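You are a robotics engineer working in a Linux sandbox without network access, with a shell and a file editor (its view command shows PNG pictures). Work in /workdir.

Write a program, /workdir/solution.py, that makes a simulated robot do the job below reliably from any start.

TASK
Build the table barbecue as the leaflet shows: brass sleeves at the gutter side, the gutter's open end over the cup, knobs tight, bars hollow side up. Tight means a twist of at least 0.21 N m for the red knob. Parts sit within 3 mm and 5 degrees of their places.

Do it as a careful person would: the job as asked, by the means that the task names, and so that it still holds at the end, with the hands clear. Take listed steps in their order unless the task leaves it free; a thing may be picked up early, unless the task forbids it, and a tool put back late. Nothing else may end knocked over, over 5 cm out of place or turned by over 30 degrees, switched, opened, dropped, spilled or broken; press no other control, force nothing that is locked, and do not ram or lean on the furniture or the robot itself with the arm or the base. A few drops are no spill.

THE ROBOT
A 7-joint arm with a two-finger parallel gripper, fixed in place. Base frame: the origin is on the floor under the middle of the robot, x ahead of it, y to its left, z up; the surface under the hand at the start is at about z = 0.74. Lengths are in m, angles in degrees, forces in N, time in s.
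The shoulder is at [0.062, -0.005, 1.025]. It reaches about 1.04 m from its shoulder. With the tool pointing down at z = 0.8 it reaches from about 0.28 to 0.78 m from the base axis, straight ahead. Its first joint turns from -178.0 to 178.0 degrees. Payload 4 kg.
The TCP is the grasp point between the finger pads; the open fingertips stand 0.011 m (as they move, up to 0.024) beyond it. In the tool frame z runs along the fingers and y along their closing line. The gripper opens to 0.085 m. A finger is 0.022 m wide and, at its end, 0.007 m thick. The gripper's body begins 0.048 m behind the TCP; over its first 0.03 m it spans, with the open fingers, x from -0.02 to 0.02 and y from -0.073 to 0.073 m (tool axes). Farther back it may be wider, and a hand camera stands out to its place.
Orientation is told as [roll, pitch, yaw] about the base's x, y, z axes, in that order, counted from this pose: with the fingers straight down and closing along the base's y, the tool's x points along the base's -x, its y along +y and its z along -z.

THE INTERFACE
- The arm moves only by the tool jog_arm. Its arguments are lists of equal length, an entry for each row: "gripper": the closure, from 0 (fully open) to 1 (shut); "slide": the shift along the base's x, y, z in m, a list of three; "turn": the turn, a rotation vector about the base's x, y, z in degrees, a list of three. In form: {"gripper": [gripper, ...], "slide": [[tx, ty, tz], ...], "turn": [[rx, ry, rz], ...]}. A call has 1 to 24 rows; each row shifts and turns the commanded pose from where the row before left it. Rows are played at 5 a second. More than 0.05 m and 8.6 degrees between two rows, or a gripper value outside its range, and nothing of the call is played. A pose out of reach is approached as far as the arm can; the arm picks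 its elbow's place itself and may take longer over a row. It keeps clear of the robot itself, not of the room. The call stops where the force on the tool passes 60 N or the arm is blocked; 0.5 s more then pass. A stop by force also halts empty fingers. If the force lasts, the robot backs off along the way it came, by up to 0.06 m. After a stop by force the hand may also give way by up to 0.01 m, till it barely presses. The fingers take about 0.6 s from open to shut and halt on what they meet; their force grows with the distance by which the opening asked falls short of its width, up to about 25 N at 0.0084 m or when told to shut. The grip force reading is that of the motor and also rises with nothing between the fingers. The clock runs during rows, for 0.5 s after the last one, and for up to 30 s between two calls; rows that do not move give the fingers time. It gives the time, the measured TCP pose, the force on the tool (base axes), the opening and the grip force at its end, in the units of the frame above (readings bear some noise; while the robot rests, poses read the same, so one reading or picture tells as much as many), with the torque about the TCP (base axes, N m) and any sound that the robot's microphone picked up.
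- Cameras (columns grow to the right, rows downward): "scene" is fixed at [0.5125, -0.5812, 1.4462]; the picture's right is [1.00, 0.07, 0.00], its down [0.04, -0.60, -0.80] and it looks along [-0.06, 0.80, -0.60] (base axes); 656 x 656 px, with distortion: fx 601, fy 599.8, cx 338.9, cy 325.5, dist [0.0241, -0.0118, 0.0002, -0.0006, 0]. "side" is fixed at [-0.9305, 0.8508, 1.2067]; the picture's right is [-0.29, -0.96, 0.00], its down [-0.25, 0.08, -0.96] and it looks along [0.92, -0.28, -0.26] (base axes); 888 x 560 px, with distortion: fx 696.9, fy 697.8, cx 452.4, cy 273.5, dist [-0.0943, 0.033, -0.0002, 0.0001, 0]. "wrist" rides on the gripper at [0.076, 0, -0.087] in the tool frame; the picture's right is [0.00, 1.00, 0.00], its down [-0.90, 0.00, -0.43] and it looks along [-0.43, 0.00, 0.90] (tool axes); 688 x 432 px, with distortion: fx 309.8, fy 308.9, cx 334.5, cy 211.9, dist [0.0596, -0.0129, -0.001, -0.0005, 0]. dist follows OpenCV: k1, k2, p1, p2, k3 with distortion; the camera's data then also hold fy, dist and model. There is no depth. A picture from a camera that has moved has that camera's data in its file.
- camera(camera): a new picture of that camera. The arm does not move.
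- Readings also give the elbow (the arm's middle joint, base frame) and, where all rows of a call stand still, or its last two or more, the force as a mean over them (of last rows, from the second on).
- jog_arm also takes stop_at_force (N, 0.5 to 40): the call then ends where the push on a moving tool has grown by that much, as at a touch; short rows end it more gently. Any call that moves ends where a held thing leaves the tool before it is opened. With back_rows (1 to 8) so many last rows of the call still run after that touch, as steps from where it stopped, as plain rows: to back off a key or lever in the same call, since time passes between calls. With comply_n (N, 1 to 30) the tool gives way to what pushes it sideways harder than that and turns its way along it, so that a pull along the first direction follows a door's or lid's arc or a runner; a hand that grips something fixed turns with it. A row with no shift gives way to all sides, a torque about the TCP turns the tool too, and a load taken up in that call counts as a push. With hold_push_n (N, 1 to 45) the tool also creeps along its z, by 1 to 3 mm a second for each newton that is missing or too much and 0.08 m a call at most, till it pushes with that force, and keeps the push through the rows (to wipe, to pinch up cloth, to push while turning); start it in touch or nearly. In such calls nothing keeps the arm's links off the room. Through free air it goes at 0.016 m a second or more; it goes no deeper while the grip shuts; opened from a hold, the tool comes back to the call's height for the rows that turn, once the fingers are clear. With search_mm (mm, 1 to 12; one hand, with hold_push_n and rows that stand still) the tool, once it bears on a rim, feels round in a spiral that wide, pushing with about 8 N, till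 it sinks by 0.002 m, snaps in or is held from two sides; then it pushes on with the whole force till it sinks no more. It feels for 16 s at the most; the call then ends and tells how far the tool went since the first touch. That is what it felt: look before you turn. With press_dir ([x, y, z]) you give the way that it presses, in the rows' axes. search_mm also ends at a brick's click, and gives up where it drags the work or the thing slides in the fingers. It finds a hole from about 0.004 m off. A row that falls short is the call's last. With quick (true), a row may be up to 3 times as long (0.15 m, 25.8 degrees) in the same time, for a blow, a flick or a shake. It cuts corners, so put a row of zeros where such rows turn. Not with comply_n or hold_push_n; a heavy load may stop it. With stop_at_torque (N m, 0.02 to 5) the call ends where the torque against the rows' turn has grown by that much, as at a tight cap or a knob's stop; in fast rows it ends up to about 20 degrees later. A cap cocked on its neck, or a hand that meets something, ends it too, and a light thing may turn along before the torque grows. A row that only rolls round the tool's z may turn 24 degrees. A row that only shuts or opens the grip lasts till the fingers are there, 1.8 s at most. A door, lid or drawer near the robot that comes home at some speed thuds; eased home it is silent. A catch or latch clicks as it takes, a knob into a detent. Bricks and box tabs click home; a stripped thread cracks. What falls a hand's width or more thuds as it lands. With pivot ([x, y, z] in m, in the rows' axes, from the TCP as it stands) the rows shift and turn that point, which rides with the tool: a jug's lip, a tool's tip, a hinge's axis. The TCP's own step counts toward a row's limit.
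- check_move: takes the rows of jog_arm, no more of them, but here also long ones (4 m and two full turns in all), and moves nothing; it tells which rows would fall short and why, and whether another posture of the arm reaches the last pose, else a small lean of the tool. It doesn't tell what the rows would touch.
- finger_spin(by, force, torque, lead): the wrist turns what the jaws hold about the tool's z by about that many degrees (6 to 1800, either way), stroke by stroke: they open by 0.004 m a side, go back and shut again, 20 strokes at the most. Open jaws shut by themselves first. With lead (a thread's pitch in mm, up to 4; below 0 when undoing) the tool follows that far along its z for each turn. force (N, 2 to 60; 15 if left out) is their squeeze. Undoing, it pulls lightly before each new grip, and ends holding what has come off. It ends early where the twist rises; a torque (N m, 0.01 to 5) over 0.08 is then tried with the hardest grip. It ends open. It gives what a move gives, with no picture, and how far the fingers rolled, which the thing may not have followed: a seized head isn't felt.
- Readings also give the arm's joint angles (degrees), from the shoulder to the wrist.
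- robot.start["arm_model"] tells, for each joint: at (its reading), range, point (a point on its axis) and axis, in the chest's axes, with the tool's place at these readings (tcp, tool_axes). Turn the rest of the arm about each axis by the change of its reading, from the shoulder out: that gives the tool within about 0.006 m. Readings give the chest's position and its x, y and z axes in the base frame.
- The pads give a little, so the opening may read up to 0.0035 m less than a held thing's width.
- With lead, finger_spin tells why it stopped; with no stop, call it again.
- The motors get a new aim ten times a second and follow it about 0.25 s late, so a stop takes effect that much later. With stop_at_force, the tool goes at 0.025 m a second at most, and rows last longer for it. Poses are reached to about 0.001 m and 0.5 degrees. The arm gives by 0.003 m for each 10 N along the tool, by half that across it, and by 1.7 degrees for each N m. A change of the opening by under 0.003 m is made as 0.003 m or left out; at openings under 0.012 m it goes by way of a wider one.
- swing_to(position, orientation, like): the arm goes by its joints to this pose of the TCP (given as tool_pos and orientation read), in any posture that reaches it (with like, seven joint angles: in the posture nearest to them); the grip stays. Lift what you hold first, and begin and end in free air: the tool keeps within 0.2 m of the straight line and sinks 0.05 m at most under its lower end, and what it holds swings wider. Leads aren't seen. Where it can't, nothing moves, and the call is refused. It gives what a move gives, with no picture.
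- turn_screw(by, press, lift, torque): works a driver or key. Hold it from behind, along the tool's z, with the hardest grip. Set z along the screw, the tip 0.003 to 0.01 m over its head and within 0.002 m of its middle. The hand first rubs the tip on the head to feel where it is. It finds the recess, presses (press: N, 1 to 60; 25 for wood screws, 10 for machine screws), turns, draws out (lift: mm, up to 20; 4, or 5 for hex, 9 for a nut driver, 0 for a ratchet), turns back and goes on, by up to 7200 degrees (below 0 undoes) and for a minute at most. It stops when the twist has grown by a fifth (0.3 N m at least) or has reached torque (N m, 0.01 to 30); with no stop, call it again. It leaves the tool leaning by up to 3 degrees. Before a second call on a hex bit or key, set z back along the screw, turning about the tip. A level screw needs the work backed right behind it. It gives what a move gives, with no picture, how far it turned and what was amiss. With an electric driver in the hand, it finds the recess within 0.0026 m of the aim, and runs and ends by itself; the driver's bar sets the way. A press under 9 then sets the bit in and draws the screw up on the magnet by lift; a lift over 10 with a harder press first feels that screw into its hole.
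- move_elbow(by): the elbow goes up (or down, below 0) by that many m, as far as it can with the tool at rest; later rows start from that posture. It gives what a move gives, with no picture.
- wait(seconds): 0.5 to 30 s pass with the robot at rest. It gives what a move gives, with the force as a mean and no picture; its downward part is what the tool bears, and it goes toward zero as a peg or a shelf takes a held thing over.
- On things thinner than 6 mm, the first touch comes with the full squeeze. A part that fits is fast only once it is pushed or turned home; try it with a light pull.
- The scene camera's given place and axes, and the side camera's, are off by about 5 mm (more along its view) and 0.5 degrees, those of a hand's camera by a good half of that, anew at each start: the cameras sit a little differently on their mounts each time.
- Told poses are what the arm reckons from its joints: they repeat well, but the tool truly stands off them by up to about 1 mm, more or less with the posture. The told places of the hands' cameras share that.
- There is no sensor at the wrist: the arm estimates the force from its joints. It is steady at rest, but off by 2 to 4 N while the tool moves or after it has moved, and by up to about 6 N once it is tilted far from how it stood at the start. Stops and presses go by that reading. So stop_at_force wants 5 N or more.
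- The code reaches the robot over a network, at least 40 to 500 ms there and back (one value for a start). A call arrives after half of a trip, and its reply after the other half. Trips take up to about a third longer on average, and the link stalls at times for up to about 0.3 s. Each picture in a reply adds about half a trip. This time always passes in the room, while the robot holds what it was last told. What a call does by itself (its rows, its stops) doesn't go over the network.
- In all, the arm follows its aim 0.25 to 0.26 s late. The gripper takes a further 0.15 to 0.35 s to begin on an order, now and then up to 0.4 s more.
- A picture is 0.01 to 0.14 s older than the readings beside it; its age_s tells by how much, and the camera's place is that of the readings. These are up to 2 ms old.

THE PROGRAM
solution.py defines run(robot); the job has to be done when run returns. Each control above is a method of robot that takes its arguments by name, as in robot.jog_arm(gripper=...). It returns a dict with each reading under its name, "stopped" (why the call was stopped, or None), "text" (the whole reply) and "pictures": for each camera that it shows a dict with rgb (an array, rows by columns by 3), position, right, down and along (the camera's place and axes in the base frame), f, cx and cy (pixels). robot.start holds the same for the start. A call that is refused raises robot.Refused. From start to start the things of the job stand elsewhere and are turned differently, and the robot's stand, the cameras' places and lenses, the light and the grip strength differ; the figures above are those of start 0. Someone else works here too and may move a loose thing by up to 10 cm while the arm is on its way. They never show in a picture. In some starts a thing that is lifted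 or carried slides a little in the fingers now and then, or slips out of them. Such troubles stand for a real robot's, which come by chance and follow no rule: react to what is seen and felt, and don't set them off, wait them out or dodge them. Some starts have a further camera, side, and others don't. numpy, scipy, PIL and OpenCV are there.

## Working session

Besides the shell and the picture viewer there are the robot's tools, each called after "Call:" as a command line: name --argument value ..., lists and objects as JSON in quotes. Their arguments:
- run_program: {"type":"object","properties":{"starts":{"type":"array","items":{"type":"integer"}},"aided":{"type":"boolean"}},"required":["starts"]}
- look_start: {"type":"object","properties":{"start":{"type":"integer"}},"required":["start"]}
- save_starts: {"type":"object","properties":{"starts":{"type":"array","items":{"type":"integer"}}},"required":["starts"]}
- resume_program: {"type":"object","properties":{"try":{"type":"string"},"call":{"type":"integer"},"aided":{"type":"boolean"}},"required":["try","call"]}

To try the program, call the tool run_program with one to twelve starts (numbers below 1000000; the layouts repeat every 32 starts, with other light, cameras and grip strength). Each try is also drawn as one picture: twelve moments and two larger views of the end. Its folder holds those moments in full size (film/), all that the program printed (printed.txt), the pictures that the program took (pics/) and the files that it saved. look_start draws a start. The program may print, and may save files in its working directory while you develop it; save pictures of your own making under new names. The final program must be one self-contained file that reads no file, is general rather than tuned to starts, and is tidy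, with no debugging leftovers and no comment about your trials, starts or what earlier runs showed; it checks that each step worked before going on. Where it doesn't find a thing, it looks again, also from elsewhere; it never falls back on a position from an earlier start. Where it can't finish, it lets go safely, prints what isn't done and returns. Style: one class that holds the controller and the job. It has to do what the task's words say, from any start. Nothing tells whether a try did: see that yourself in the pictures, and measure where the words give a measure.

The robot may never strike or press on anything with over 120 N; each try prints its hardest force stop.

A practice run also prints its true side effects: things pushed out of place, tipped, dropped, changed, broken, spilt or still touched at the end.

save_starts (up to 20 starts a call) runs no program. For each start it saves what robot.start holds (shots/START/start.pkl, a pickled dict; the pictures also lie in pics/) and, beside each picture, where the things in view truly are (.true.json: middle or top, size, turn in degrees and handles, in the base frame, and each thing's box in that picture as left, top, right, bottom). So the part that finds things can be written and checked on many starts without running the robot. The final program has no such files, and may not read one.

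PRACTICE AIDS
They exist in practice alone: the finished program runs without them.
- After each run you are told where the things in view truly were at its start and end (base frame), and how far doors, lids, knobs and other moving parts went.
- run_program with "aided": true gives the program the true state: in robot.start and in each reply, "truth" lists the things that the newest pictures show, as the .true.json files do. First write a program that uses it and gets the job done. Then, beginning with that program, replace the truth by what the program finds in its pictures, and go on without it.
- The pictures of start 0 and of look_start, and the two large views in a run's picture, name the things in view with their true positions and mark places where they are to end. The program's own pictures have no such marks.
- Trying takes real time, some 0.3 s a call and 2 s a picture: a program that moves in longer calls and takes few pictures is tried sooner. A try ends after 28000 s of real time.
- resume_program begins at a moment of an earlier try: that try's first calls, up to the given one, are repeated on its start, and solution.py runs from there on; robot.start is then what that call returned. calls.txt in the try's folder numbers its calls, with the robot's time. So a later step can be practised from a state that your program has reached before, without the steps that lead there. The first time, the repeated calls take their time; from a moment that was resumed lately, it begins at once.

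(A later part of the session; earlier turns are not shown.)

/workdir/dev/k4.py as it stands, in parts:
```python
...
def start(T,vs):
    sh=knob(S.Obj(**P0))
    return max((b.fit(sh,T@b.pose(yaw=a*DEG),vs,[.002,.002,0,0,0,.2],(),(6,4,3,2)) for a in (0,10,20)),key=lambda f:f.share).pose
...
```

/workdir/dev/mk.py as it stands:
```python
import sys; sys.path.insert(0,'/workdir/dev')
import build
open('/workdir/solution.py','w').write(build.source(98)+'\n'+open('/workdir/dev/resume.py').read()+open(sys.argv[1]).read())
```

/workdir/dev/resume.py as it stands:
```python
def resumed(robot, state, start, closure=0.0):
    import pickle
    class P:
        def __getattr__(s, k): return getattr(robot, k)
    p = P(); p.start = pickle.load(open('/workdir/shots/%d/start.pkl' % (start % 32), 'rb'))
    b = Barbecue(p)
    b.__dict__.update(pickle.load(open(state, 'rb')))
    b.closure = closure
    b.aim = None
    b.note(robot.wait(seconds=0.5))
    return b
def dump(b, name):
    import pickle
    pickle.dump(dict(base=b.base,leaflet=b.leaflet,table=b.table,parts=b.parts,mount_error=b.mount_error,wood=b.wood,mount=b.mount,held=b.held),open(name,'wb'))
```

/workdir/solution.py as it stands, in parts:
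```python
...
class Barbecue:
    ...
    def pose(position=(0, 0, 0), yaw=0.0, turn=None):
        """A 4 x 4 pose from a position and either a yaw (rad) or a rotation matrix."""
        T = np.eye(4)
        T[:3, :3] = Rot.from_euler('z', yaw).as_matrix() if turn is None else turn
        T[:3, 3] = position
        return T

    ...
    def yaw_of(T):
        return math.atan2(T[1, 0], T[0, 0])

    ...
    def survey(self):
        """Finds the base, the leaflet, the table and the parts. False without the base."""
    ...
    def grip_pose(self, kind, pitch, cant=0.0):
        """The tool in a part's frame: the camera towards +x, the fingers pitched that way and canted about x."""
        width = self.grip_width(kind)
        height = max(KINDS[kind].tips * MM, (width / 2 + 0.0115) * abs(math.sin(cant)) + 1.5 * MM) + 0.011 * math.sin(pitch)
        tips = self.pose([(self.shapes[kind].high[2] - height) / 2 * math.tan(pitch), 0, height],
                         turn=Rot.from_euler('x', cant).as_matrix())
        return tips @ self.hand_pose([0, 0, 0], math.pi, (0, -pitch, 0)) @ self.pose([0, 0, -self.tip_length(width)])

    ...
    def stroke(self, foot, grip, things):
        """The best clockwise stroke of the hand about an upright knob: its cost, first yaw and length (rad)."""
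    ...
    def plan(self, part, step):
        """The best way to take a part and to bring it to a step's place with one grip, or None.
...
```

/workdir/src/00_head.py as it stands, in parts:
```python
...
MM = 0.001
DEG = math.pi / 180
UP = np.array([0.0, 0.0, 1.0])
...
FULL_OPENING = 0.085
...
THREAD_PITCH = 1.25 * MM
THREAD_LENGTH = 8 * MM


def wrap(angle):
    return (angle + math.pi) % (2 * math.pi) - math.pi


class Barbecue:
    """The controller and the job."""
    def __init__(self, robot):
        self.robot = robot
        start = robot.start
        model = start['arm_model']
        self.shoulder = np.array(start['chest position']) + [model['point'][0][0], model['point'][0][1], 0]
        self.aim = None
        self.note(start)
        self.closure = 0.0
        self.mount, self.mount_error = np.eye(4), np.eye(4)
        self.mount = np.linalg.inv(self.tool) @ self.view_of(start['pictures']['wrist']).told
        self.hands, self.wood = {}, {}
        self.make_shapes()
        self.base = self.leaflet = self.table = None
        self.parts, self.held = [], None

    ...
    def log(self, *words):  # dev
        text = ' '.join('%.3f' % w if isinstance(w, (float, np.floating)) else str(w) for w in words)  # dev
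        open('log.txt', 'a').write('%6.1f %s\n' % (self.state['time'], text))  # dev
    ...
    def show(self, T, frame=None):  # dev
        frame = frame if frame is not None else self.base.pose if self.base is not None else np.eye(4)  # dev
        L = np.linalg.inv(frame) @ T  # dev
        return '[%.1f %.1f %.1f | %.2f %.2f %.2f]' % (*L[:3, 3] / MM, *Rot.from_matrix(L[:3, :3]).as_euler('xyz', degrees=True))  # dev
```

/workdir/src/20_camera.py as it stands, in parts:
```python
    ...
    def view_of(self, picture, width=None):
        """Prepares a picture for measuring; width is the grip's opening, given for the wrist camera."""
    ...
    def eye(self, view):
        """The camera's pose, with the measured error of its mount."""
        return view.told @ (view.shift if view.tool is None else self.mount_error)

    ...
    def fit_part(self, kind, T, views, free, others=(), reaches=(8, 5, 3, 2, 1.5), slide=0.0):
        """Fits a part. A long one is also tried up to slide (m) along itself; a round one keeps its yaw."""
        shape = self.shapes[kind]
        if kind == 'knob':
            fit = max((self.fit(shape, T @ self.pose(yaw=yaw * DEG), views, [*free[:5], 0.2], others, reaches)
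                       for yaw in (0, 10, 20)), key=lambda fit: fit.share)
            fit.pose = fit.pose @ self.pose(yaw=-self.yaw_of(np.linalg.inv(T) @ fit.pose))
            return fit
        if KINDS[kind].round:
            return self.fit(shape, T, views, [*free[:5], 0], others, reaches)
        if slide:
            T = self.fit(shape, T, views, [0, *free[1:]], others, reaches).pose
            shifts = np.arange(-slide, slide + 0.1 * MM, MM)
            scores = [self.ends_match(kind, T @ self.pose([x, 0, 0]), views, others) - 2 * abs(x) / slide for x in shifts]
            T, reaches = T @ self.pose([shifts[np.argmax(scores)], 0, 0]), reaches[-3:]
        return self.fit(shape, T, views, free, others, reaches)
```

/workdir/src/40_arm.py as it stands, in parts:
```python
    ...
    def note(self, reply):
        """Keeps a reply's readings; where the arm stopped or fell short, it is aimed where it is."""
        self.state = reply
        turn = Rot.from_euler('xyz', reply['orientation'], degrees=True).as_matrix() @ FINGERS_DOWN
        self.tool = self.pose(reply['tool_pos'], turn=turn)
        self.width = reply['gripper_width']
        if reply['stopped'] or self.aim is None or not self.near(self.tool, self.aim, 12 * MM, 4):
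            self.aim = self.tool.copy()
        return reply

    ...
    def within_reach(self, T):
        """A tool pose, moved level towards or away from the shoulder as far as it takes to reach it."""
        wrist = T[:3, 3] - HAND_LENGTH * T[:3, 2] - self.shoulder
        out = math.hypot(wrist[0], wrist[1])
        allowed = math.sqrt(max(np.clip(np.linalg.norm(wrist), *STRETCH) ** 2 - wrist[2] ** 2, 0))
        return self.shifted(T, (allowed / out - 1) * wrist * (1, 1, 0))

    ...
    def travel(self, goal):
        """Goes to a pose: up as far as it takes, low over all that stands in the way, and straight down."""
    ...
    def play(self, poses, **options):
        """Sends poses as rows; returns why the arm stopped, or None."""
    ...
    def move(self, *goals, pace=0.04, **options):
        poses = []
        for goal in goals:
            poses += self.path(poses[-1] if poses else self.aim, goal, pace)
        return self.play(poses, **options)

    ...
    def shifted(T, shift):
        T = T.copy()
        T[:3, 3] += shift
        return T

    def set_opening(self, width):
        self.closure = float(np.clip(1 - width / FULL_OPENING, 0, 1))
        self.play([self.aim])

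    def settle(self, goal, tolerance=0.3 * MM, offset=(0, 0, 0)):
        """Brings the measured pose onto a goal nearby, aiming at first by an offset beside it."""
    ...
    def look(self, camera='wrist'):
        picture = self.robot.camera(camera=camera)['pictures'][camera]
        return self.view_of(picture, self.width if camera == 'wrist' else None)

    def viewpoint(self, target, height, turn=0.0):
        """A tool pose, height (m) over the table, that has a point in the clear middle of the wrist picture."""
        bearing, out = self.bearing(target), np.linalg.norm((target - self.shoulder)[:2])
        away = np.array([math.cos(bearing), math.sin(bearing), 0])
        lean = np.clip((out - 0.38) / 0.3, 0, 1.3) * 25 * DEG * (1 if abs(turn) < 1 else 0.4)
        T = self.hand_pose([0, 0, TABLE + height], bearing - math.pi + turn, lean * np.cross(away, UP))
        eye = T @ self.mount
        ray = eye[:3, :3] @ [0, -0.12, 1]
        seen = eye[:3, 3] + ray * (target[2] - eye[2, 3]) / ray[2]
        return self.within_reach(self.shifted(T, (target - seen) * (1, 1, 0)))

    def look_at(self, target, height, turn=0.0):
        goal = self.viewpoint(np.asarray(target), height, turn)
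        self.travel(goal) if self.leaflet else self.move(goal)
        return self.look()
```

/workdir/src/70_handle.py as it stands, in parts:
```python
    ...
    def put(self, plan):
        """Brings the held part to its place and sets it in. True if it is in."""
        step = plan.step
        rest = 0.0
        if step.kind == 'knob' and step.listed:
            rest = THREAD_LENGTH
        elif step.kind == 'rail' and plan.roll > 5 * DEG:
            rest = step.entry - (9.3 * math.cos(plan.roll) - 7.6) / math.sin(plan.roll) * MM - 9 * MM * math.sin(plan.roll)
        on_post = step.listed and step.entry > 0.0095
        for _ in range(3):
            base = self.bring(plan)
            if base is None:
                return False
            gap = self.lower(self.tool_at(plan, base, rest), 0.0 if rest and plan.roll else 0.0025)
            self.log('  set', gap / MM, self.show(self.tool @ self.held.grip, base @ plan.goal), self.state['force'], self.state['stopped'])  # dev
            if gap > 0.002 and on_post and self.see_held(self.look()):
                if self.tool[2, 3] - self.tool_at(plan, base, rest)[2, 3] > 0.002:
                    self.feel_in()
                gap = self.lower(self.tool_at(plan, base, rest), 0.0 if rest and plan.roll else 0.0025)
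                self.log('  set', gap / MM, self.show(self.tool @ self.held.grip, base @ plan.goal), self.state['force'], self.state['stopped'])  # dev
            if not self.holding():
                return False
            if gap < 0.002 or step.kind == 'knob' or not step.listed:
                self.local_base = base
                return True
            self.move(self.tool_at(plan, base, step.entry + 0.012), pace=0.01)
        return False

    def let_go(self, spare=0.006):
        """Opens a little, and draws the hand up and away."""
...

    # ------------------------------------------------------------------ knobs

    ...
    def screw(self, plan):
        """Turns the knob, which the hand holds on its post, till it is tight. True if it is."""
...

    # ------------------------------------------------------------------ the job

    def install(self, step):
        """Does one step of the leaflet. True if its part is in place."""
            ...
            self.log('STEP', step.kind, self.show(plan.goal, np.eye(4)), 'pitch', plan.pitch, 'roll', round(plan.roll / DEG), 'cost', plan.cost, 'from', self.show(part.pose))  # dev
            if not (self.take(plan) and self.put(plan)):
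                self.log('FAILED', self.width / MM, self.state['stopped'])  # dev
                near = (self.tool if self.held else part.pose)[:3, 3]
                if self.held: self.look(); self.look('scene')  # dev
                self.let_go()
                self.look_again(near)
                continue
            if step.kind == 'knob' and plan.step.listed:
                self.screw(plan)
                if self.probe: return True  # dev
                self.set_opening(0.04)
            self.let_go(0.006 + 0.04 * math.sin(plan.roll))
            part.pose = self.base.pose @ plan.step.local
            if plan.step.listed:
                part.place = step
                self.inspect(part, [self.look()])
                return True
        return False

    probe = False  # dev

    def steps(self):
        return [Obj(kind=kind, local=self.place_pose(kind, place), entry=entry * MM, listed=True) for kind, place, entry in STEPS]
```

Call:
resume_program --try "014_start1" --call 386

```text
start 1: the program ran to its end; ended at 710 s after 145 calls; force stops 0; side effects: grill knob11 is still touched; picture: runs/015_start1/film.png
truly, at the start (base frame, m): firebrick middle [0.522, 0.131, 0.751], turned 47.0 degrees; firebrick middle [0.578, 0.035, 0.751], turned 44.0 degrees; fat cup middle [0.743, 0.193, 0.757], turned 118.0 degrees; fat gutter middle [0.337, 0.262, 0.75], turned -45.0 degrees; notched rail middle [0.647, 0.021, 0.748], turned 45.0 degrees; short brass sleeve middle [0.182, 0.291, 0.751], turned -131.0 degrees; short brass sleeve middle [0.19, 0.348, 0.751], turned 143.0 degrees; notched rail middle [0.706, -0.079, 0.748], turned 13.0 degrees; long black sleeve middle [0.375, 0.161, 0.756], turned 28.0 degrees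; long black sleeve middle [0.442, 0.145, 0.756], turned 36.0 degrees; grill bar middle [0.22, 0.457, 0.751], turned -44.0 degrees; grill bar middle [0.202, 0.513, 0.751], turned -43.0 degrees; grill bar middle [0.122, 0.497, 0.751], turned -44.0 degrees; grill bar middle [0.09, 0.534, 0.751], turned -41.0 degrees; grill bar middle [0.071, 0.599, 0.751], turned -45.0 degrees; grill bar middle [0.008, 0.659, 0.751], turned -51.0 degrees
truly, at the end (base frame, m): firebrick middle [0.489, 0.417, 0.775], turned -45.0 degrees; firebrick middle [0.43, 0.36, 0.775], turned -45.0 degrees; fat cup middle [0.467, 0.21, 0.766], turned 163.0 degrees; fat gutter middle [0.377, 0.307, 0.8], turned -45.0 degrees; notched rail middle [0.402, 0.332, 0.82], turned -45.0 degrees; short brass sleeve middle [0.498, 0.237, 0.801], turned 97.0 degrees; short brass sleeve middle [0.307, 0.428, 0.801], turned 127.0 degrees; notched rail middle [0.516, 0.446, 0.83], turned -45.0 degrees; long black sleeve middle [0.611, 0.349, 0.806], turned -26.0 degrees; long black sleeve middle [0.42, 0.54, 0.806], turned 82.0 degrees; grill bar middle [0.22, 0.457, 0.751], turned -44.0 degrees; grill bar middle [0.202, 0.513, 0.751], turned -43.0 degrees; grill bar middle [0.122, 0.497, 0.751], turned -44.0 degrees; grill bar middle [0.09, 0.534, 0.751], turned -41.0 degrees; grill bar middle [0.071, 0.599, 0.751], turned -45.0 degrees; grill bar middle [0.008, 0.659, 0.751], turned -51.0 degrees
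```

```bash
cd /workdir; cut -c1-150 runs/015_start1/log.txt | sed -e 's/ | [-0-9.]* [-0-9.]* / | /'
```

```text
 518.1    phase 4.2 0.681 [-134.4 80.0 103.2 | 64.21] delta [-0.7 -0.3  0.3]
 523.5 stroke w 27.6 [-135.5 79.8 102.9 | 11.58] lag -0.0 [-1.0, 1.3, -0.7] [-0.09, 0.18, 0.07] None
 523.5    phase 4.4 0.665 [-136.1 79.1 103.3 | 64.41] delta [-0.9  0.2  0.1]
 533.1    phase 3.8 0.674 [-134.4 79.8 102.4 | 33.82] delta [-0.6 -0.2 -0.1]
 538.4 stroke w 28.1 [-136.3 80.0 101.5 | 11.78] lag 0.2 [-1.4, 0.8, -1.7] [0.08, 0.27, 0.02] None
 538.4    phase 8.1 0.552 [-136.0 79.0 103.2 | 68.10] delta [-1.2 -0.3  0.2]
 547.9    phase 8.6 0.653 [-134.6 80.0 102.0 | 38.59] delta [-0.6 -0.1  0.2]
 553.2 stroke w 28.1 [-136.2 79.8 101.2 | 11.78] lag 0.2 [0.1, 3.0, -0.9] [0.11, 0.37, 0.16] None
 553.2    phase 7.4 0.562 [-136.0 79.3 102.5 | 67.42] delta [-0.8 -0.1  0.3]
 563.2    phase 8.2 0.675 [-134.5 80.0 101.0 | 68.21] delta [-0.9 -0.3 -0.2]
 568.5 stroke w 28.1 [-135.9 79.9 100.3 | 11.98] lag 0.4 [-1.6, 0.5, -0.4] [0.03, 0.06, 0.08] None
 568.5    phase 9.7 0.528 [-136.2 79.2 101.6 | 69.71] delta [-1.   0.2 -0.1]
 578.0    phase 10.4 0.650 [-134.4 80.1 100.7 | 70.38] delta [-0.6 -0.2  0.3]
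 583.4 stroke w 28.1 [-135.5 79.9 100.6 | 12.18] lag 0.6 [-0.7, 1.7, -0.5] [-0.12, 0.21, 0.09] None
 583.4    phase 12.3 0.659 [-136.2 79.2 100.6 | 42.26] delta [-0.7  0.2 -0.3]
 592.7    phase 11.8 0.628 [-134.6 80.1 99.9 | 41.80] delta [-0.6 -0.1  0. ]
 598.0 stroke w 28.1 [-137.2 79.7 100.2 | 12.38] lag 0.8 [-1.5, -0.4, -0.2] [0.28, 0.07, 0.14] None
 598.0    phase 13.8 0.653 [-136.4 79.1 100.3 | 43.82] delta [-1.   0.2  0.2]
 607.5    phase 13.4 0.597 [-134.3 80.1 99.5 | 73.39] delta [-0.5 -0.1  0.1]
 612.9 stroke w 28.1 [-136.5 79.7 99.0 | 12.68] lag 1.1 [-1.8, 0.3, 0.0] [0.17, -0.09, -0.01] None
 612.9    phase 14.8 0.650 [-136.2 79.3 99.7 | 74.80] delta [-0.7  0.1  0.1]
 622.5    phase 15.2 0.666 [-134.4 80.1 98.7 | 45.17] delta [-0.4 -0.4  0.2]
 627.8 stroke w 25.9 [-134.7 80.3 98.6 | 13.88] lag 2.3 [3.0, -1.0, -1.4] [0.06, 0.13, 0.75] None
 627.8    phase 7.0 0.694 [-136.3 79.2 99.0 | 67.00] delta [-0.6 -0.2  0.2]
 637.4    phase 7.2 0.673 [-134.4 79.8 98.3 | 67.24] delta [-0.6 -0.5  0.1]
 642.9 stroke w 26.9 [-133.2 80.8 96.9 | 12.88] lag 1.3 [3.6, 0.4, -2.5] [0.06, -0.03, 0.06] None
 642.9    phase 26.6 0.649 [-136.3 78.9 98.9 | 56.56] delta [-1.2 -0.5 -0. ]
 652.6    phase 28.0 0.649 [-134.3 79.9 98.4 | 57.95] delta [-0.7 -0.2  0.3]
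 658.1 stroke w 26.9 [-133.5 80.4 96.7 | 12.68] lag 1.1 [3.1, 0.8, 0.0] [-0.1, 0.22, 0.06] None
 658.1    phase 26.6 0.605 [-136.4 78.9 99.0 | 56.61] delta [-0.9  0.1  0.2]
 667.6    phase 27.2 0.629 [-134.3 80.1 98.4 | 57.16] delta [-0.5 -0.2  0.2]
 673.0 stroke w 27.1 [-132.2 80.9 96.7 | 12.88] lag 1.3 [0.9, -3.1, -0.7] [0.47, -0.05, 0.03] None
 673.0    phase 26.0 0.654 [-136.4 79.1 99.0 | 55.97] delta [-1.   0.   0.2]
 682.5    phase 26.8 0.653 [-134.3 80.0 98.3 | 56.77] delta [-0.5 -0.3 -0.1]
 687.9 stroke w 27.1 [-134.6 80.1 96.8 | 13.28] lag 1.7 [0.8, 1.1, -0.5] [0.04, 0.27, 0.2] None
 687.9    phase 26.0 0.720 [-136.3 78.9 98.8 | 55.97] delta [-0.5 -0.1  0.1]
 688.9 step w 26.9 [-134.5 80.1 96.7 | 11.18] lag 1.6 [1.5, 2.1, 0.9] [-0.42, 0.45, 0.01] None
 690.5 step w 26.9 [-134.3 80.0 96.7 | 9.08] lag 1.5 [2.0, 0.6, 0.5] [-0.16, 0.27, -0.01] None
 690.5    phase 25.5 0.578 [-136.5 79.1 98.9 | 55.55] delta [-0.7 -0.   0.1]
 692.1 step w 26.4 [-134.1 80.0 96.8 | 6.88] lag 1.3 [0.3, 0.5, 0.9] [-0.51, 0.18, -0.13] None
 693.1 step w 25.9 [-134.0 80.0 96.9 | 5.68] lag 2.1 [0.1, -2.4, -1.2] [0.49, -0.13, 0.25] None
 693.1    phase 11.5 0.276 [-133.6 79.4 98.0 | 71.51] delta [-0.8 -0.   0.2]
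 694.0 step w 25.7 [-134.2 79.9 96.9 | 3.98] lag 2.4 [1.2, -0.7, -1.7] [-0.07, 0.07, 0.62] None
 694.8 step w 25.9 [-134.2 79.9 97.0 | 2.58] lag 3.0 [0.9, -1.5, -0.4] [-0.02, 0.14, 0.84] None
 694.8    phase 25.0 0.696 [-136.7 79.2 98.8 | 55.05] delta [-0.6  0.1 -0.1]
 695.7 step w 25.9 [-134.3 79.8 97.0 | 0.98] lag 3.4 [1.9, -0.5, -2.0] [-0.24, 0.43, 0.91] None
 696.5 step w 26.4 [-134.4 79.8 97.0 | -1.42] lag 3.0 [0.7, -1.3, -2.5] [0.08, -0.17, 0.78] None
 696.5    phase 24.8 0.666 [-136.2 79.2 99.2 | 54.76] delta [-0.5 -0.   0.1]
 697.4 step w 26.9 [-134.4 79.7 97.0 | -3.42] lag 3.0 [0.7, -1.0, -4.1] [0.09, -0.17, 0.66] None
 698.2 step w 26.9 [-134.4 79.7 96.9 | -5.52] lag 2.9 [0.5, -0.8, -5.0] [-0.03, 0.02, 0.8] None
 698.2    phase 20.7 0.416 [-135.6 79.8 99.3 | 50.70] delta [-0.7  0.   0.2]
 699.1 step w 27.1 [-134.6 79.7 96.9 | -7.62] lag 2.8 [-0.3, -1.5, -3.7] [0.08, -0.35, 0.72] None
 699.9 step w 27.1 [-134.5 79.6 96.8 | -9.72] lag 2.7 [0.4, -0.8, -4.0] [-0.02, -0.1, 0.75] None
 699.9    phase 23.4 0.649 [-136.4 79.5 99.2 | 53.37] delta [-0.6  0.2  0. ]
 700.8 step w 27.6 [-134.3 79.6 96.8 | -11.52] lag 2.9 [1.0, -0.7, -3.6] [-0.06, 0.06, 0.73] None
 701.5 step w 27.6 [-134.4 79.5 96.8 | -13.62] lag 2.8 [1.5, -1.4, -4.5] [0.16, -0.08, 0.59] None
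 701.5    phase 23.6 0.636 [-136.7 79.3 98.8 | 53.65] delta [-0.7 -0.   0. ]
 702.5 step w 27.6 [-134.6 79.5 96.8 | -15.82] lag 2.6 [0.7, -1.8, -2.6] [0.01, -0.03, 0.7] None
 703.2 step w 28.1 [-134.6 79.6 96.8 | -17.92] lag 2.5 [0.7, -0.7, -3.1] [-0.09, -0.08, 0.64] None
 703.2    phase 24.5 0.620 [-136.5 79.1 98.9 | 54.55] delta [-0.9 -0.1 -0.1]
 704.1 step w 28.1 [-134.7 79.5 96.8 | -19.92] lag 2.5 [1.0, -0.3, -2.9] [-0.14, 0.3, 0.57] None
 704.9 step w 28.1 [-134.7 79.5 96.7 | -22.02] lag 2.4 [0.2, -1.9, -2.4] [0.14, -0.08, 0.53] None
 704.9    phase 23.2 0.678 [-136.8 79.5 98.8 | 53.17] delta [-0.6  0.1  0.1]
 705.8 step w 28.1 [-134.8 79.4 96.8 | -24.12] lag 2.3 [1.7, -0.8, -4.3] [0.06, 0.14, 0.47] None
 706.6 step w 27.6 [-134.8 79.6 96.8 | -26.22] lag 2.2 [2.4, -0.6, -4.2] [0.02, 0.17, 0.39] None
 706.6    phase 23.1 0.671 [-136.4 79.6 99.1 | 53.11] delta [-0.5  0.1  0. ]
 707.5 step w 27.6 [-134.8 79.7 97.0 | -28.52] lag 1.9 [-0.9, 0.8, -3.4] [-0.2, 0.08, 0.41] None
 708.2 step w 27.6 [-134.5 79.6 97.0 | -30.32] lag 2.1 [-1.9, -0.1, -4.9] [0.09, -0.16, 0.29] None
 708.2    phase 22.6 0.635 [-136.4 79.7 99.1 | 52.59] delta [-0.8 -0.  -0.1]
 709.1 step w 27.1 [-134.3 79.4 97.0 | -32.62] lag 1.8 [0.3, 0.5, -4.5] [-0.14, 0.15, 0.31] None
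 709.9 step w 27.1 [-134.3 79.3 97.0 | -34.52] lag 1.9 [0.0, 0.1, -4.7] [-0.07, 0.03, 0.31] None
 709.9    phase 22.8 0.682 [-136.5 79.6 98.7 | 52.83] delta [-0.8 -0.1 -0.4]
 709.9 ['stopped', 'text', 'time', 'tool_pos', 'orientation', 'force', 'ft_torque', 'gripper_width', 'gripper_force', 'joint angles', 'elbow', "joints
```

```bash
cd /workdir; python - <<'E'
p='src/00_head.py'; s=open(p).read()
s=s.replace("""        self.aim = None
        self.note(start)
""","""        self.aim, self.bias, self.sightings = None, np.zeros(3), []
        self.note(start)
""")
s=s.replace("""THREAD_LENGTH = 8 * MM
""","""THREAD_LENGTH = 8 * MM
RIDGE = 30 * DEG
""")
open(p,'w').write(s)
p='src/40_arm.py'; s=open(p).read()
s=s.replace("self.tool = self.pose(reply['tool_pos'], turn=turn)","self.tool = self.pose(reply['tool_pos'] + self.bias, turn=turn)")
s=s.replace("""        picture = self.robot.camera(camera=camera)['pictures'][camera]
        return self.view_of(picture, self.width if camera == 'wrist' else None)
""","""        picture = self.robot.camera(camera=camera)['pictures'][camera]
        if camera != 'wrist':
            return self.view_of(picture)
        self.match_readings(picture['position'])
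        return self.view_of(picture, self.width)

    def match_readings(self, camera):
        \"\"\"Splits the way from the tool's reading to the camera's told place into the mount and a fixed bias.\"\"\"
        self.sightings.append(np.c_[self.tool[:3, :3], np.eye(3), np.array(camera) - self.state['tool_pos']])
        rows = np.vstack(self.sightings + [0.3 * np.eye(3, 7, 3)])
        self.mount[:3, 3], self.bias = np.linalg.lstsq(rows[:, :6], rows[:, 6], rcond=None)[0].reshape(2, 3)
        self.tool[:3, 3] = self.state['tool_pos'] + self.bias
""")
open(p,'w').write(s)
p='src/20_camera.py'; s=open(p).read()
s=s.replace("""            fit.pose = fit.pose @ self.pose(yaw=-self.yaw_of(np.linalg.inv(T) @ fit.pose))
""","""            fit.ridge = self.yaw_of(fit.pose)
            fit.pose = fit.pose @ self.pose(yaw=-self.yaw_of(np.linalg.inv(T) @ fit.pose))
""")
open(p,'w').write(s)
p='src/70_handle.py'; s=open(p).read()
a=s.index("    # ------------------------------------------------------------------ knobs"); e=s.index("    # ------------------------------------------------------------------ the job")
s=s[:a]+s[e:]
s=s.replace("""            if gap < 0.002 or step.kind == 'knob' or not step.listed:
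                self.local_base = base
                return True
""","""            if step.kind == 'knob' and step.listed:
                gap = self.start_thread(plan, base, gap)
            if gap < 0.002 or not step.listed:
                return True
""")
s=s.replace("""            if step.kind == 'knob' and plan.step.listed:
                self.screw(plan)
                if self.probe: return True  # dev
                self.set_opening(0.04)
            self.let_go(0.006 + 0.04 * math.sin(plan.roll))
            part.pose = self.base.pose @ plan.step.local
            if plan.step.listed:
""","""            self.let_go(0.006 + 0.04 * math.sin(plan.roll))
            part.pose = self.base.pose @ plan.step.local
            if plan.step.listed:
                if step.kind == 'knob':
                    self.log('  tight', self.tighten(part))
""")
s=s.replace("""    probe = False  # dev

""","")
a=s.index("    # ------------------------------------------------------------------ the job")
open('src/90_job.py','w').write(s[a:]); open(p,'w').write(s[:a])
E
cat > src/80_knobs.py <<'E'
    # ------------------------------------------------------------------ knobs

    def turn_about(self, foot, angle, sink=0.0):
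        """Turns the hand clockwise about the upright through a point, sinking by sink (m); the grip moves first."""
        n = max(1, math.ceil(abs(angle) / (8.4 * DEG)))
        about = self.pose(foot + (self.aim - self.tool)[:3, 3])
        local = np.linalg.inv(about) @ self.aim
        return self.play([about @ self.pose(-t * sink * UP, -t * angle) @ local for t in np.arange(n + 1) / n])

    def start_thread(self, plan, base, gap):
        """Gives the held knob its first stroke, pressing lightly. Returns how far (m) it stands over the thread's start."""
        seat = (base @ plan.goal)[:3, 3]
        _, _, length = self.stroke(seat + THREAD_LENGTH * UP, plan.grip, self.things(but=plan.part))
        sink = THREAD_PITCH * length / (2 * math.pi)
        self.move(self.shifted(self.aim, -0.002 * (gap > MM) * UP))
        self.turn_about((self.tool @ self.held.grip)[:3, 3], length, sink + max(gap, 0) / 2)
        plan.part.turned = length
        self.log('  first stroke', length / DEG, self.show(self.tool @ self.held.grip, base @ plan.step.local), self.state['force'], self.state['stopped'])  # dev
        return (self.tool @ self.held.grip)[2, 3] - seat[2] - THREAD_LENGTH + sink

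    def see_knob(self, part, foot):
        fit = self.fit_part('knob', self.pose(foot), [self.look()], [0.001, 0.001, 0.002, 0.005, 0.005], self.things(but=part))
        self.log('  knob', fit.share, self.show(fit.pose, self.pose(foot)), 'ridge %.1f' % (fit.ridge % RIDGE / DEG))  # dev
        return fit

    def tighten(self, part):
        """Screws a started knob home. True if it is seated and stands a twist well over the one asked.

        The squeeze is held low, so that the fingers ride over the ridges before the thread takes harm.
        """
        things, seat = self.things(but=part), part.pose[:3, 3]
        left = THREAD_LENGTH / THREAD_PITCH * 2 * math.pi - part.turned

        def foot():
            return seat + max(left, 0) / (2 * math.pi) * THREAD_PITCH * UP

        seen = self.see_knob(part, foot())
        if seen.share < 0.35 or np.linalg.norm(seen.pose[:3, 3] - foot()) > 0.004:
            return False
        seat = np.r_[(seat + seen.pose[:3, 3])[:2] / 2, seat[2]]
        grips = [self.grip_pose('knob', pitch * DEG) for pitch in range(0, 46, 5)]
        (_, first, room), grip = min(((self.stroke(seat, grip, things), grip) for grip in grips), key=lambda entry: entry[0][0])
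        self.closure = 1 - 0.04 / FULL_OPENING
        self.travel(self.within_reach(self.pose(foot() + 0.025 * UP, first) @ grip))
        squeeze, ridge, twist = 0.0215, None, 0.0
        for _ in range(int(left / room) + 25):
            self.settle(self.pose(foot(), first) @ grip, 0.8 * MM, (self.aim - self.tool)[:3, 3])
            lost, angle = 0.0, min(room, left + RIDGE)
            if left < 0:
                seen = self.see_knob(part, seat)
                still = ridge is not None and abs(wrap((seen.ridge - ridge) * 12)) < 12 * 4 * DEG
                if seen.share < 0.35 or still and (twist > 0.3 or squeeze < 0.017):
                    return seen.share > 0.35 and seen.pose[2, 3] - seat[2] < 0.002
                squeeze -= 0.003 * still
                ridge, lost = seen.ridge, (first - seen.ridge - RIDGE / 2) % RIDGE
                angle = 2.5 * RIDGE if room - lost > 2.5 * RIDGE else 1.5 * RIDGE
                self.turn_about(seat, lost)
            self.closure = 1 - squeeze / FULL_OPENING
            test = 7 * DEG * (left < 0)
            if test:
                self.turn_about(seat, test)
                twist = self.state['ft_torque'][2]
                self.log('    twist', self.state['ft_torque'], self.width / MM, self.state['gripper_force'])  # dev
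            stop = self.turn_about(foot(), angle - test, THREAD_PITCH * max(min(angle, left), 0) / (2 * math.pi))
            self.log('    stroke %.0f w %.1f' % (angle / DEG, self.width / MM), self.show(self.tool @ np.linalg.inv(grip), self.pose(foot())), self.state['force'], self.state['ft_torque'], stop)  # dev
            left -= angle
            self.closure = 1 - 0.04 / FULL_OPENING
            self.turn_about(foot(), -wrap(first - self.yaw_of(self.tool @ np.linalg.inv(grip)) - angle / 2) - angle / 2)
        return False

E
cat > dev/x8.py <<'E'
def run(robot):
    b=Barbecue(robot)
    b.trace=False
    b.survey()
    b.log('mount',b.show(b.mount,np.eye(4)),b.bias/MM)
    for k,step in enumerate(b.steps()):
        ok=b.install(step)
        if step.kind=='knob' and ok: b.let_go()
        b.log('DONE',k,ok,len(open('log.txt').read()))
        dump(b,'state%d.pkl'%k)
        if not ok: break
    b.log('mount',b.show(b.mount,np.eye(4)),b.bias/MM)
    b.look_at(b.base.pose[:3,3]+[0,0,.08],.3)
E
sed -i 's/mount=b.mount,held=b.held)/mount=b.mount,held=b.held,bias=b.bias,sightings=b.sightings)/' dev/resume.py
python - <<'E'
p='/workdir/src/90_job.py'; s=open(p).read()
s=s.replace("""                    self.log('  tight', self.tighten(part))
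""","""                    self.log('  tight', self.tighten(part))
                    self.let_go()
""")
open(p,'w').write(s)
E
sed -i "/if step.kind=='knob' and ok/d" dev/x8.py
python dev/mk.py dev/x8.py; python -c "import ast;ast.parse(open('solution.py').read())"
```

```text
(no output)
```

Call:
run_program --starts '[8,27,4,6]'

```text
start 8: the program ran to its end; ended at 1843 s after 1083 calls; force stops 0; side effects: none; picture: runs/016_start8/film.png
truly, at the start (base frame, m): firebrick middle [0.541, 0.272, 0.751], turned 44.0 degrees; firebrick middle [0.613, 0.213, 0.751], turned 46.0 degrees; fat cup middle [0.631, 0.397, 0.757], turned -148.0 degrees; fat gutter middle [0.355, 0.422, 0.75], turned -41.0 degrees; notched rail middle [0.669, 0.175, 0.748], turned 45.0 degrees; short brass sleeve middle [0.208, 0.506, 0.751], turned 179.0 degrees; short brass sleeve middle [0.252, 0.556, 0.751], turned -27.0 degrees; notched rail middle [0.784, 0.189, 0.748], turned -137.0 degrees; long black sleeve middle [0.345, 0.354, 0.756], turned -33.0 degrees; long black sleeve middle [0.455, 0.3, 0.756], turned 20.0 degrees; grill bar middle [0.25, 0.625, 0.751], turned -46.0 degrees; grill bar middle [0.218, 0.666, 0.751], turned -42.0 degrees; grill bar middle [0.158, 0.674, 0.751], turned -44.0 degrees; grill bar middle [0.122, 0.709, 0.751], turned -46.0 degrees; grill bar middle [0.101, 0.753, 0.751], turned -43.0 degrees; grill bar middle [0.06, 0.817, 0.751], turned -58.0 degrees
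truly, at the end (base frame, m): firebrick middle [0.523, 0.592, 0.775], turned 135.0 degrees; firebrick middle [0.465, 0.536, 0.775], turned 134.0 degrees; fat cup middle [0.503, 0.386, 0.766], turned 166.0 degrees; fat gutter middle [0.411, 0.484, 0.8], turned -45.0 degrees; notched rail middle [0.552, 0.621, 0.83], turned 135.0 degrees; short brass sleeve middle [0.343, 0.603, 0.801], turned 164.0 degrees; short brass sleeve middle [0.533, 0.412, 0.801], turned -73.0 degrees; notched rail middle [0.438, 0.507, 0.82], turned -45.0 degrees; long black sleeve middle [0.647, 0.524, 0.806], turned -48.0 degrees; long black sleeve middle [0.457, 0.716, 0.806], turned 35.0 degrees; grill bar middle [0.425, 0.636, 0.83], turned -45.0 degrees; grill bar middle [0.481, 0.579, 0.83], turned -45.0 degrees; grill bar middle [0.452, 0.607, 0.83], turned -45.0 degrees; grill bar middle [0.537, 0.522, 0.83], turned -45.0 degrees; grill bar middle [0.509, 0.55, 0.83], turned -45.0 degrees; grill bar middle [0.566, 0.494, 0.831], turned -45.0 degrees

start 27: the program ran to its end; ended at 2060 s after 1071 calls; force stops 0; side effects: none; picture: runs/016_start27/film.png
truly, at the start (base frame, m): firebrick middle [0.612, 0.06, 0.751], turned 44.0 degrees; firebrick middle [0.666, 0.006, 0.751], turned 47.0 degrees; fat cup middle [0.806, 0.174, 0.757], turned 141.0 degrees; fat gutter middle [0.411, 0.204, 0.75], turned -47.0 degrees; notched rail middle [0.753, -0.015, 0.748], turned 45.0 degrees; short brass sleeve middle [0.344, 0.205, 0.751], turned -126.0 degrees; short brass sleeve middle [0.319, 0.165, 0.751], turned -137.0 degrees; notched rail middle [0.895, -0.098, 0.748], turned -87.0 degrees; long black sleeve middle [0.366, 0.12, 0.756], turned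 99.0 degrees; long black sleeve middle [0.496, 0.05, 0.756], turned -50.0 degrees; grill bar middle [0.299, 0.391, 0.751], turned -44.0 degrees; grill bar middle [0.256, 0.421, 0.751], turned -46.0 degrees; grill bar middle [0.214, 0.447, 0.751], turned -41.0 degrees; grill bar middle [0.193, 0.497, 0.751], turned -46.0 degrees; grill bar middle [0.17, 0.541, 0.751], turned -43.0 degrees; grill bar middle [0.145, 0.677, 0.751], turned 156.0 degrees
truly, at the end (base frame, m): firebrick middle [0.594, 0.383, 0.775], turned -45.0 degrees; firebrick middle [0.538, 0.326, 0.775], turned -45.0 degrees; fat cup middle [0.574, 0.175, 0.766], turned 171.0 degrees; fat gutter middle [0.484, 0.271, 0.8], turned -45.0 degrees; notched rail middle [0.623, 0.41, 0.83], turned -45.0 degrees; short brass sleeve middle [0.413, 0.392, 0.801], turned -53.0 degrees; short brass sleeve middle [0.605, 0.202, 0.801], turned 103.0 degrees; notched rail middle [0.508, 0.296, 0.82], turned -45.0 degrees; long black sleeve middle [0.718, 0.315, 0.806], turned -172.0 degrees; long black sleeve middle [0.527, 0.505, 0.806], turned -5.0 degrees; grill bar middle [0.495, 0.424, 0.83], turned -45.0 degrees; grill bar middle [0.552, 0.367, 0.83], turned -45.0 degrees; grill bar middle [0.58, 0.339, 0.83], turned -45.0 degrees; grill bar middle [0.637, 0.283, 0.831], turned -45.0 degrees; grill bar middle [0.608, 0.311, 0.83], turned -45.0 degrees; grill bar middle [0.524, 0.396, 0.831], turned 135.0 degrees

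start 4: the program ran to its end; ended at 1789 s after 1027 calls; force stops 0; side effects: none; picture: runs/016_start4/film.png
truly, at the start (base frame, m): firebrick middle [0.533, 0.129, 0.751], turned 42.0 degrees; firebrick middle [0.585, 0.054, 0.751], turned 45.0 degrees; fat cup middle [0.784, 0.228, 0.757], turned -27.0 degrees; fat gutter middle [0.368, 0.271, 0.75], turned -45.0 degrees; notched rail middle [0.707, 0.078, 0.748], turned 44.0 degrees; short brass sleeve middle [0.231, 0.365, 0.751], turned 56.0 degrees; short brass sleeve middle [0.303, 0.259, 0.751], turned 87.0 degrees; notched rail middle [0.79, 0.018, 0.748], turned 47.0 degrees; long black sleeve middle [0.365, 0.213, 0.756], turned -32.0 degrees; long black sleeve middle [0.428, 0.115, 0.756], turned -56.0 degrees; grill bar middle [0.206, 0.446, 0.751], turned 138.0 degrees; grill bar middle [0.193, 0.497, 0.751], turned -46.0 degrees; grill bar middle [0.211, 0.582, 0.751], turned -47.0 degrees; grill bar middle [0.126, 0.566, 0.751], turned -47.0 degrees; grill bar middle [0.1, 0.617, 0.751], turned -44.0 degrees; grill bar middle [0.045, 0.687, 0.751], turned -27.0 degrees
truly, at the end (base frame, m): firebrick middle [0.523, 0.453, 0.775], turned -45.0 degrees; firebrick middle [0.467, 0.396, 0.775], turned -45.0 degrees; fat cup middle [0.503, 0.247, 0.766], turned 3.0 degrees; fat gutter middle [0.414, 0.341, 0.8], turned -45.0 degrees; notched rail middle [0.552, 0.481, 0.83], turned -45.0 degrees; short brass sleeve middle [0.342, 0.464, 0.801], turned 55.0 degrees; short brass sleeve middle [0.534, 0.272, 0.801], turned 27.0 degrees; notched rail middle [0.438, 0.369, 0.82], turned -45.0 degrees; long black sleeve middle [0.456, 0.577, 0.806], turned -5.0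 degrees; long black sleeve middle [0.647, 0.385, 0.806], turned -56.0 degrees; grill bar middle [0.537, 0.382, 0.83], turned 135.0 degrees; grill bar middle [0.566, 0.355, 0.831], turned -45.0 degrees; grill bar middle [0.481, 0.439, 0.83], turned -45.0 degrees; grill bar middle [0.51, 0.411, 0.831], turned -45.0 degrees; grill bar middle [0.452, 0.467, 0.83], turned -45.0 degrees; grill bar middle [0.424, 0.495, 0.83], turned -45.0 degrees

start 6: the program ran to its end; ended at 2292 s after 1288 calls; force stops 3, the hardest at 66 N; side effects: none; picture: runs/016_start6/film.png
truly, at the start (base frame, m): firebrick middle [0.447, 0.185, 0.751], turned 41.0 degrees; firebrick middle [0.671, -0.022, 0.751], turned 49.0 degrees; fat cup middle [0.55, 0.173, 0.757], turned 64.0 degrees; fat gutter middle [0.282, 0.299, 0.75], turned 135.0 degrees; notched rail middle [0.603, 0.101, 0.748], turned 45.0 degrees; short brass sleeve middle [0.1, 0.389, 0.751], turned -76.0 degrees; short brass sleeve middle [0.156, 0.359, 0.751], turned 141.0 degrees; notched rail middle [0.696, 0.1, 0.748], turned 47.0 degrees; long black sleeve middle [0.257, 0.251, 0.756], turned -49.0 degrees; long black sleeve middle [0.335, 0.164, 0.756], turned -64.0 degrees; grill bar middle [0.135, 0.511, 0.751], turned -47.0 degrees; grill bar middle [0.087, 0.532, 0.751], turned -46.0 degrees; grill bar middle [0.03, 0.552, 0.751], turned -47.0 degrees; grill bar middle [0.05, 0.649, 0.751], turned -50.0 degrees; grill bar middle [-0.056, 0.664, 0.751], turned 148.0 degrees; grill bar middle [-0.088, 0.746, 0.751], turned -50.0 degrees
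truly, at the end (base frame, m): firebrick middle [0.417, 0.489, 0.775], turned 135.0 degrees; firebrick middle [0.36, 0.432, 0.775], turned 135.0 degrees; fat cup middle [0.396, 0.282, 0.766], turned 109.0 degrees; fat gutter middle [0.305, 0.379, 0.8], turned -45.0 degrees; notched rail middle [0.445, 0.517, 0.83], turned 135.0 degrees; short brass sleeve middle [0.427, 0.307, 0.801], turned -129.0 degrees; short brass sleeve middle [0.236, 0.499, 0.801], turned 142.0 degrees; notched rail middle [0.332, 0.403, 0.82], turned 135.0 degrees; long black sleeve middle [0.349, 0.612, 0.806], turned 37.0 degrees; long black sleeve middle [0.54, 0.42, 0.806], turned -139.0 degrees; grill bar middle [0.317, 0.529, 0.83], turned -45.0 degrees; grill bar middle [0.346, 0.502, 0.83], turned -45.0 degrees; grill bar middle [0.401, 0.444, 0.83], turned -45.0 degrees; grill bar middle [0.415, 0.426, 0.849], turned 129.0 degrees; grill bar middle [0.374, 0.473, 0.83], turned 135.0 degrees; grill bar middle [0.432, 0.418, 0.831], turned -45.0 degrees
```

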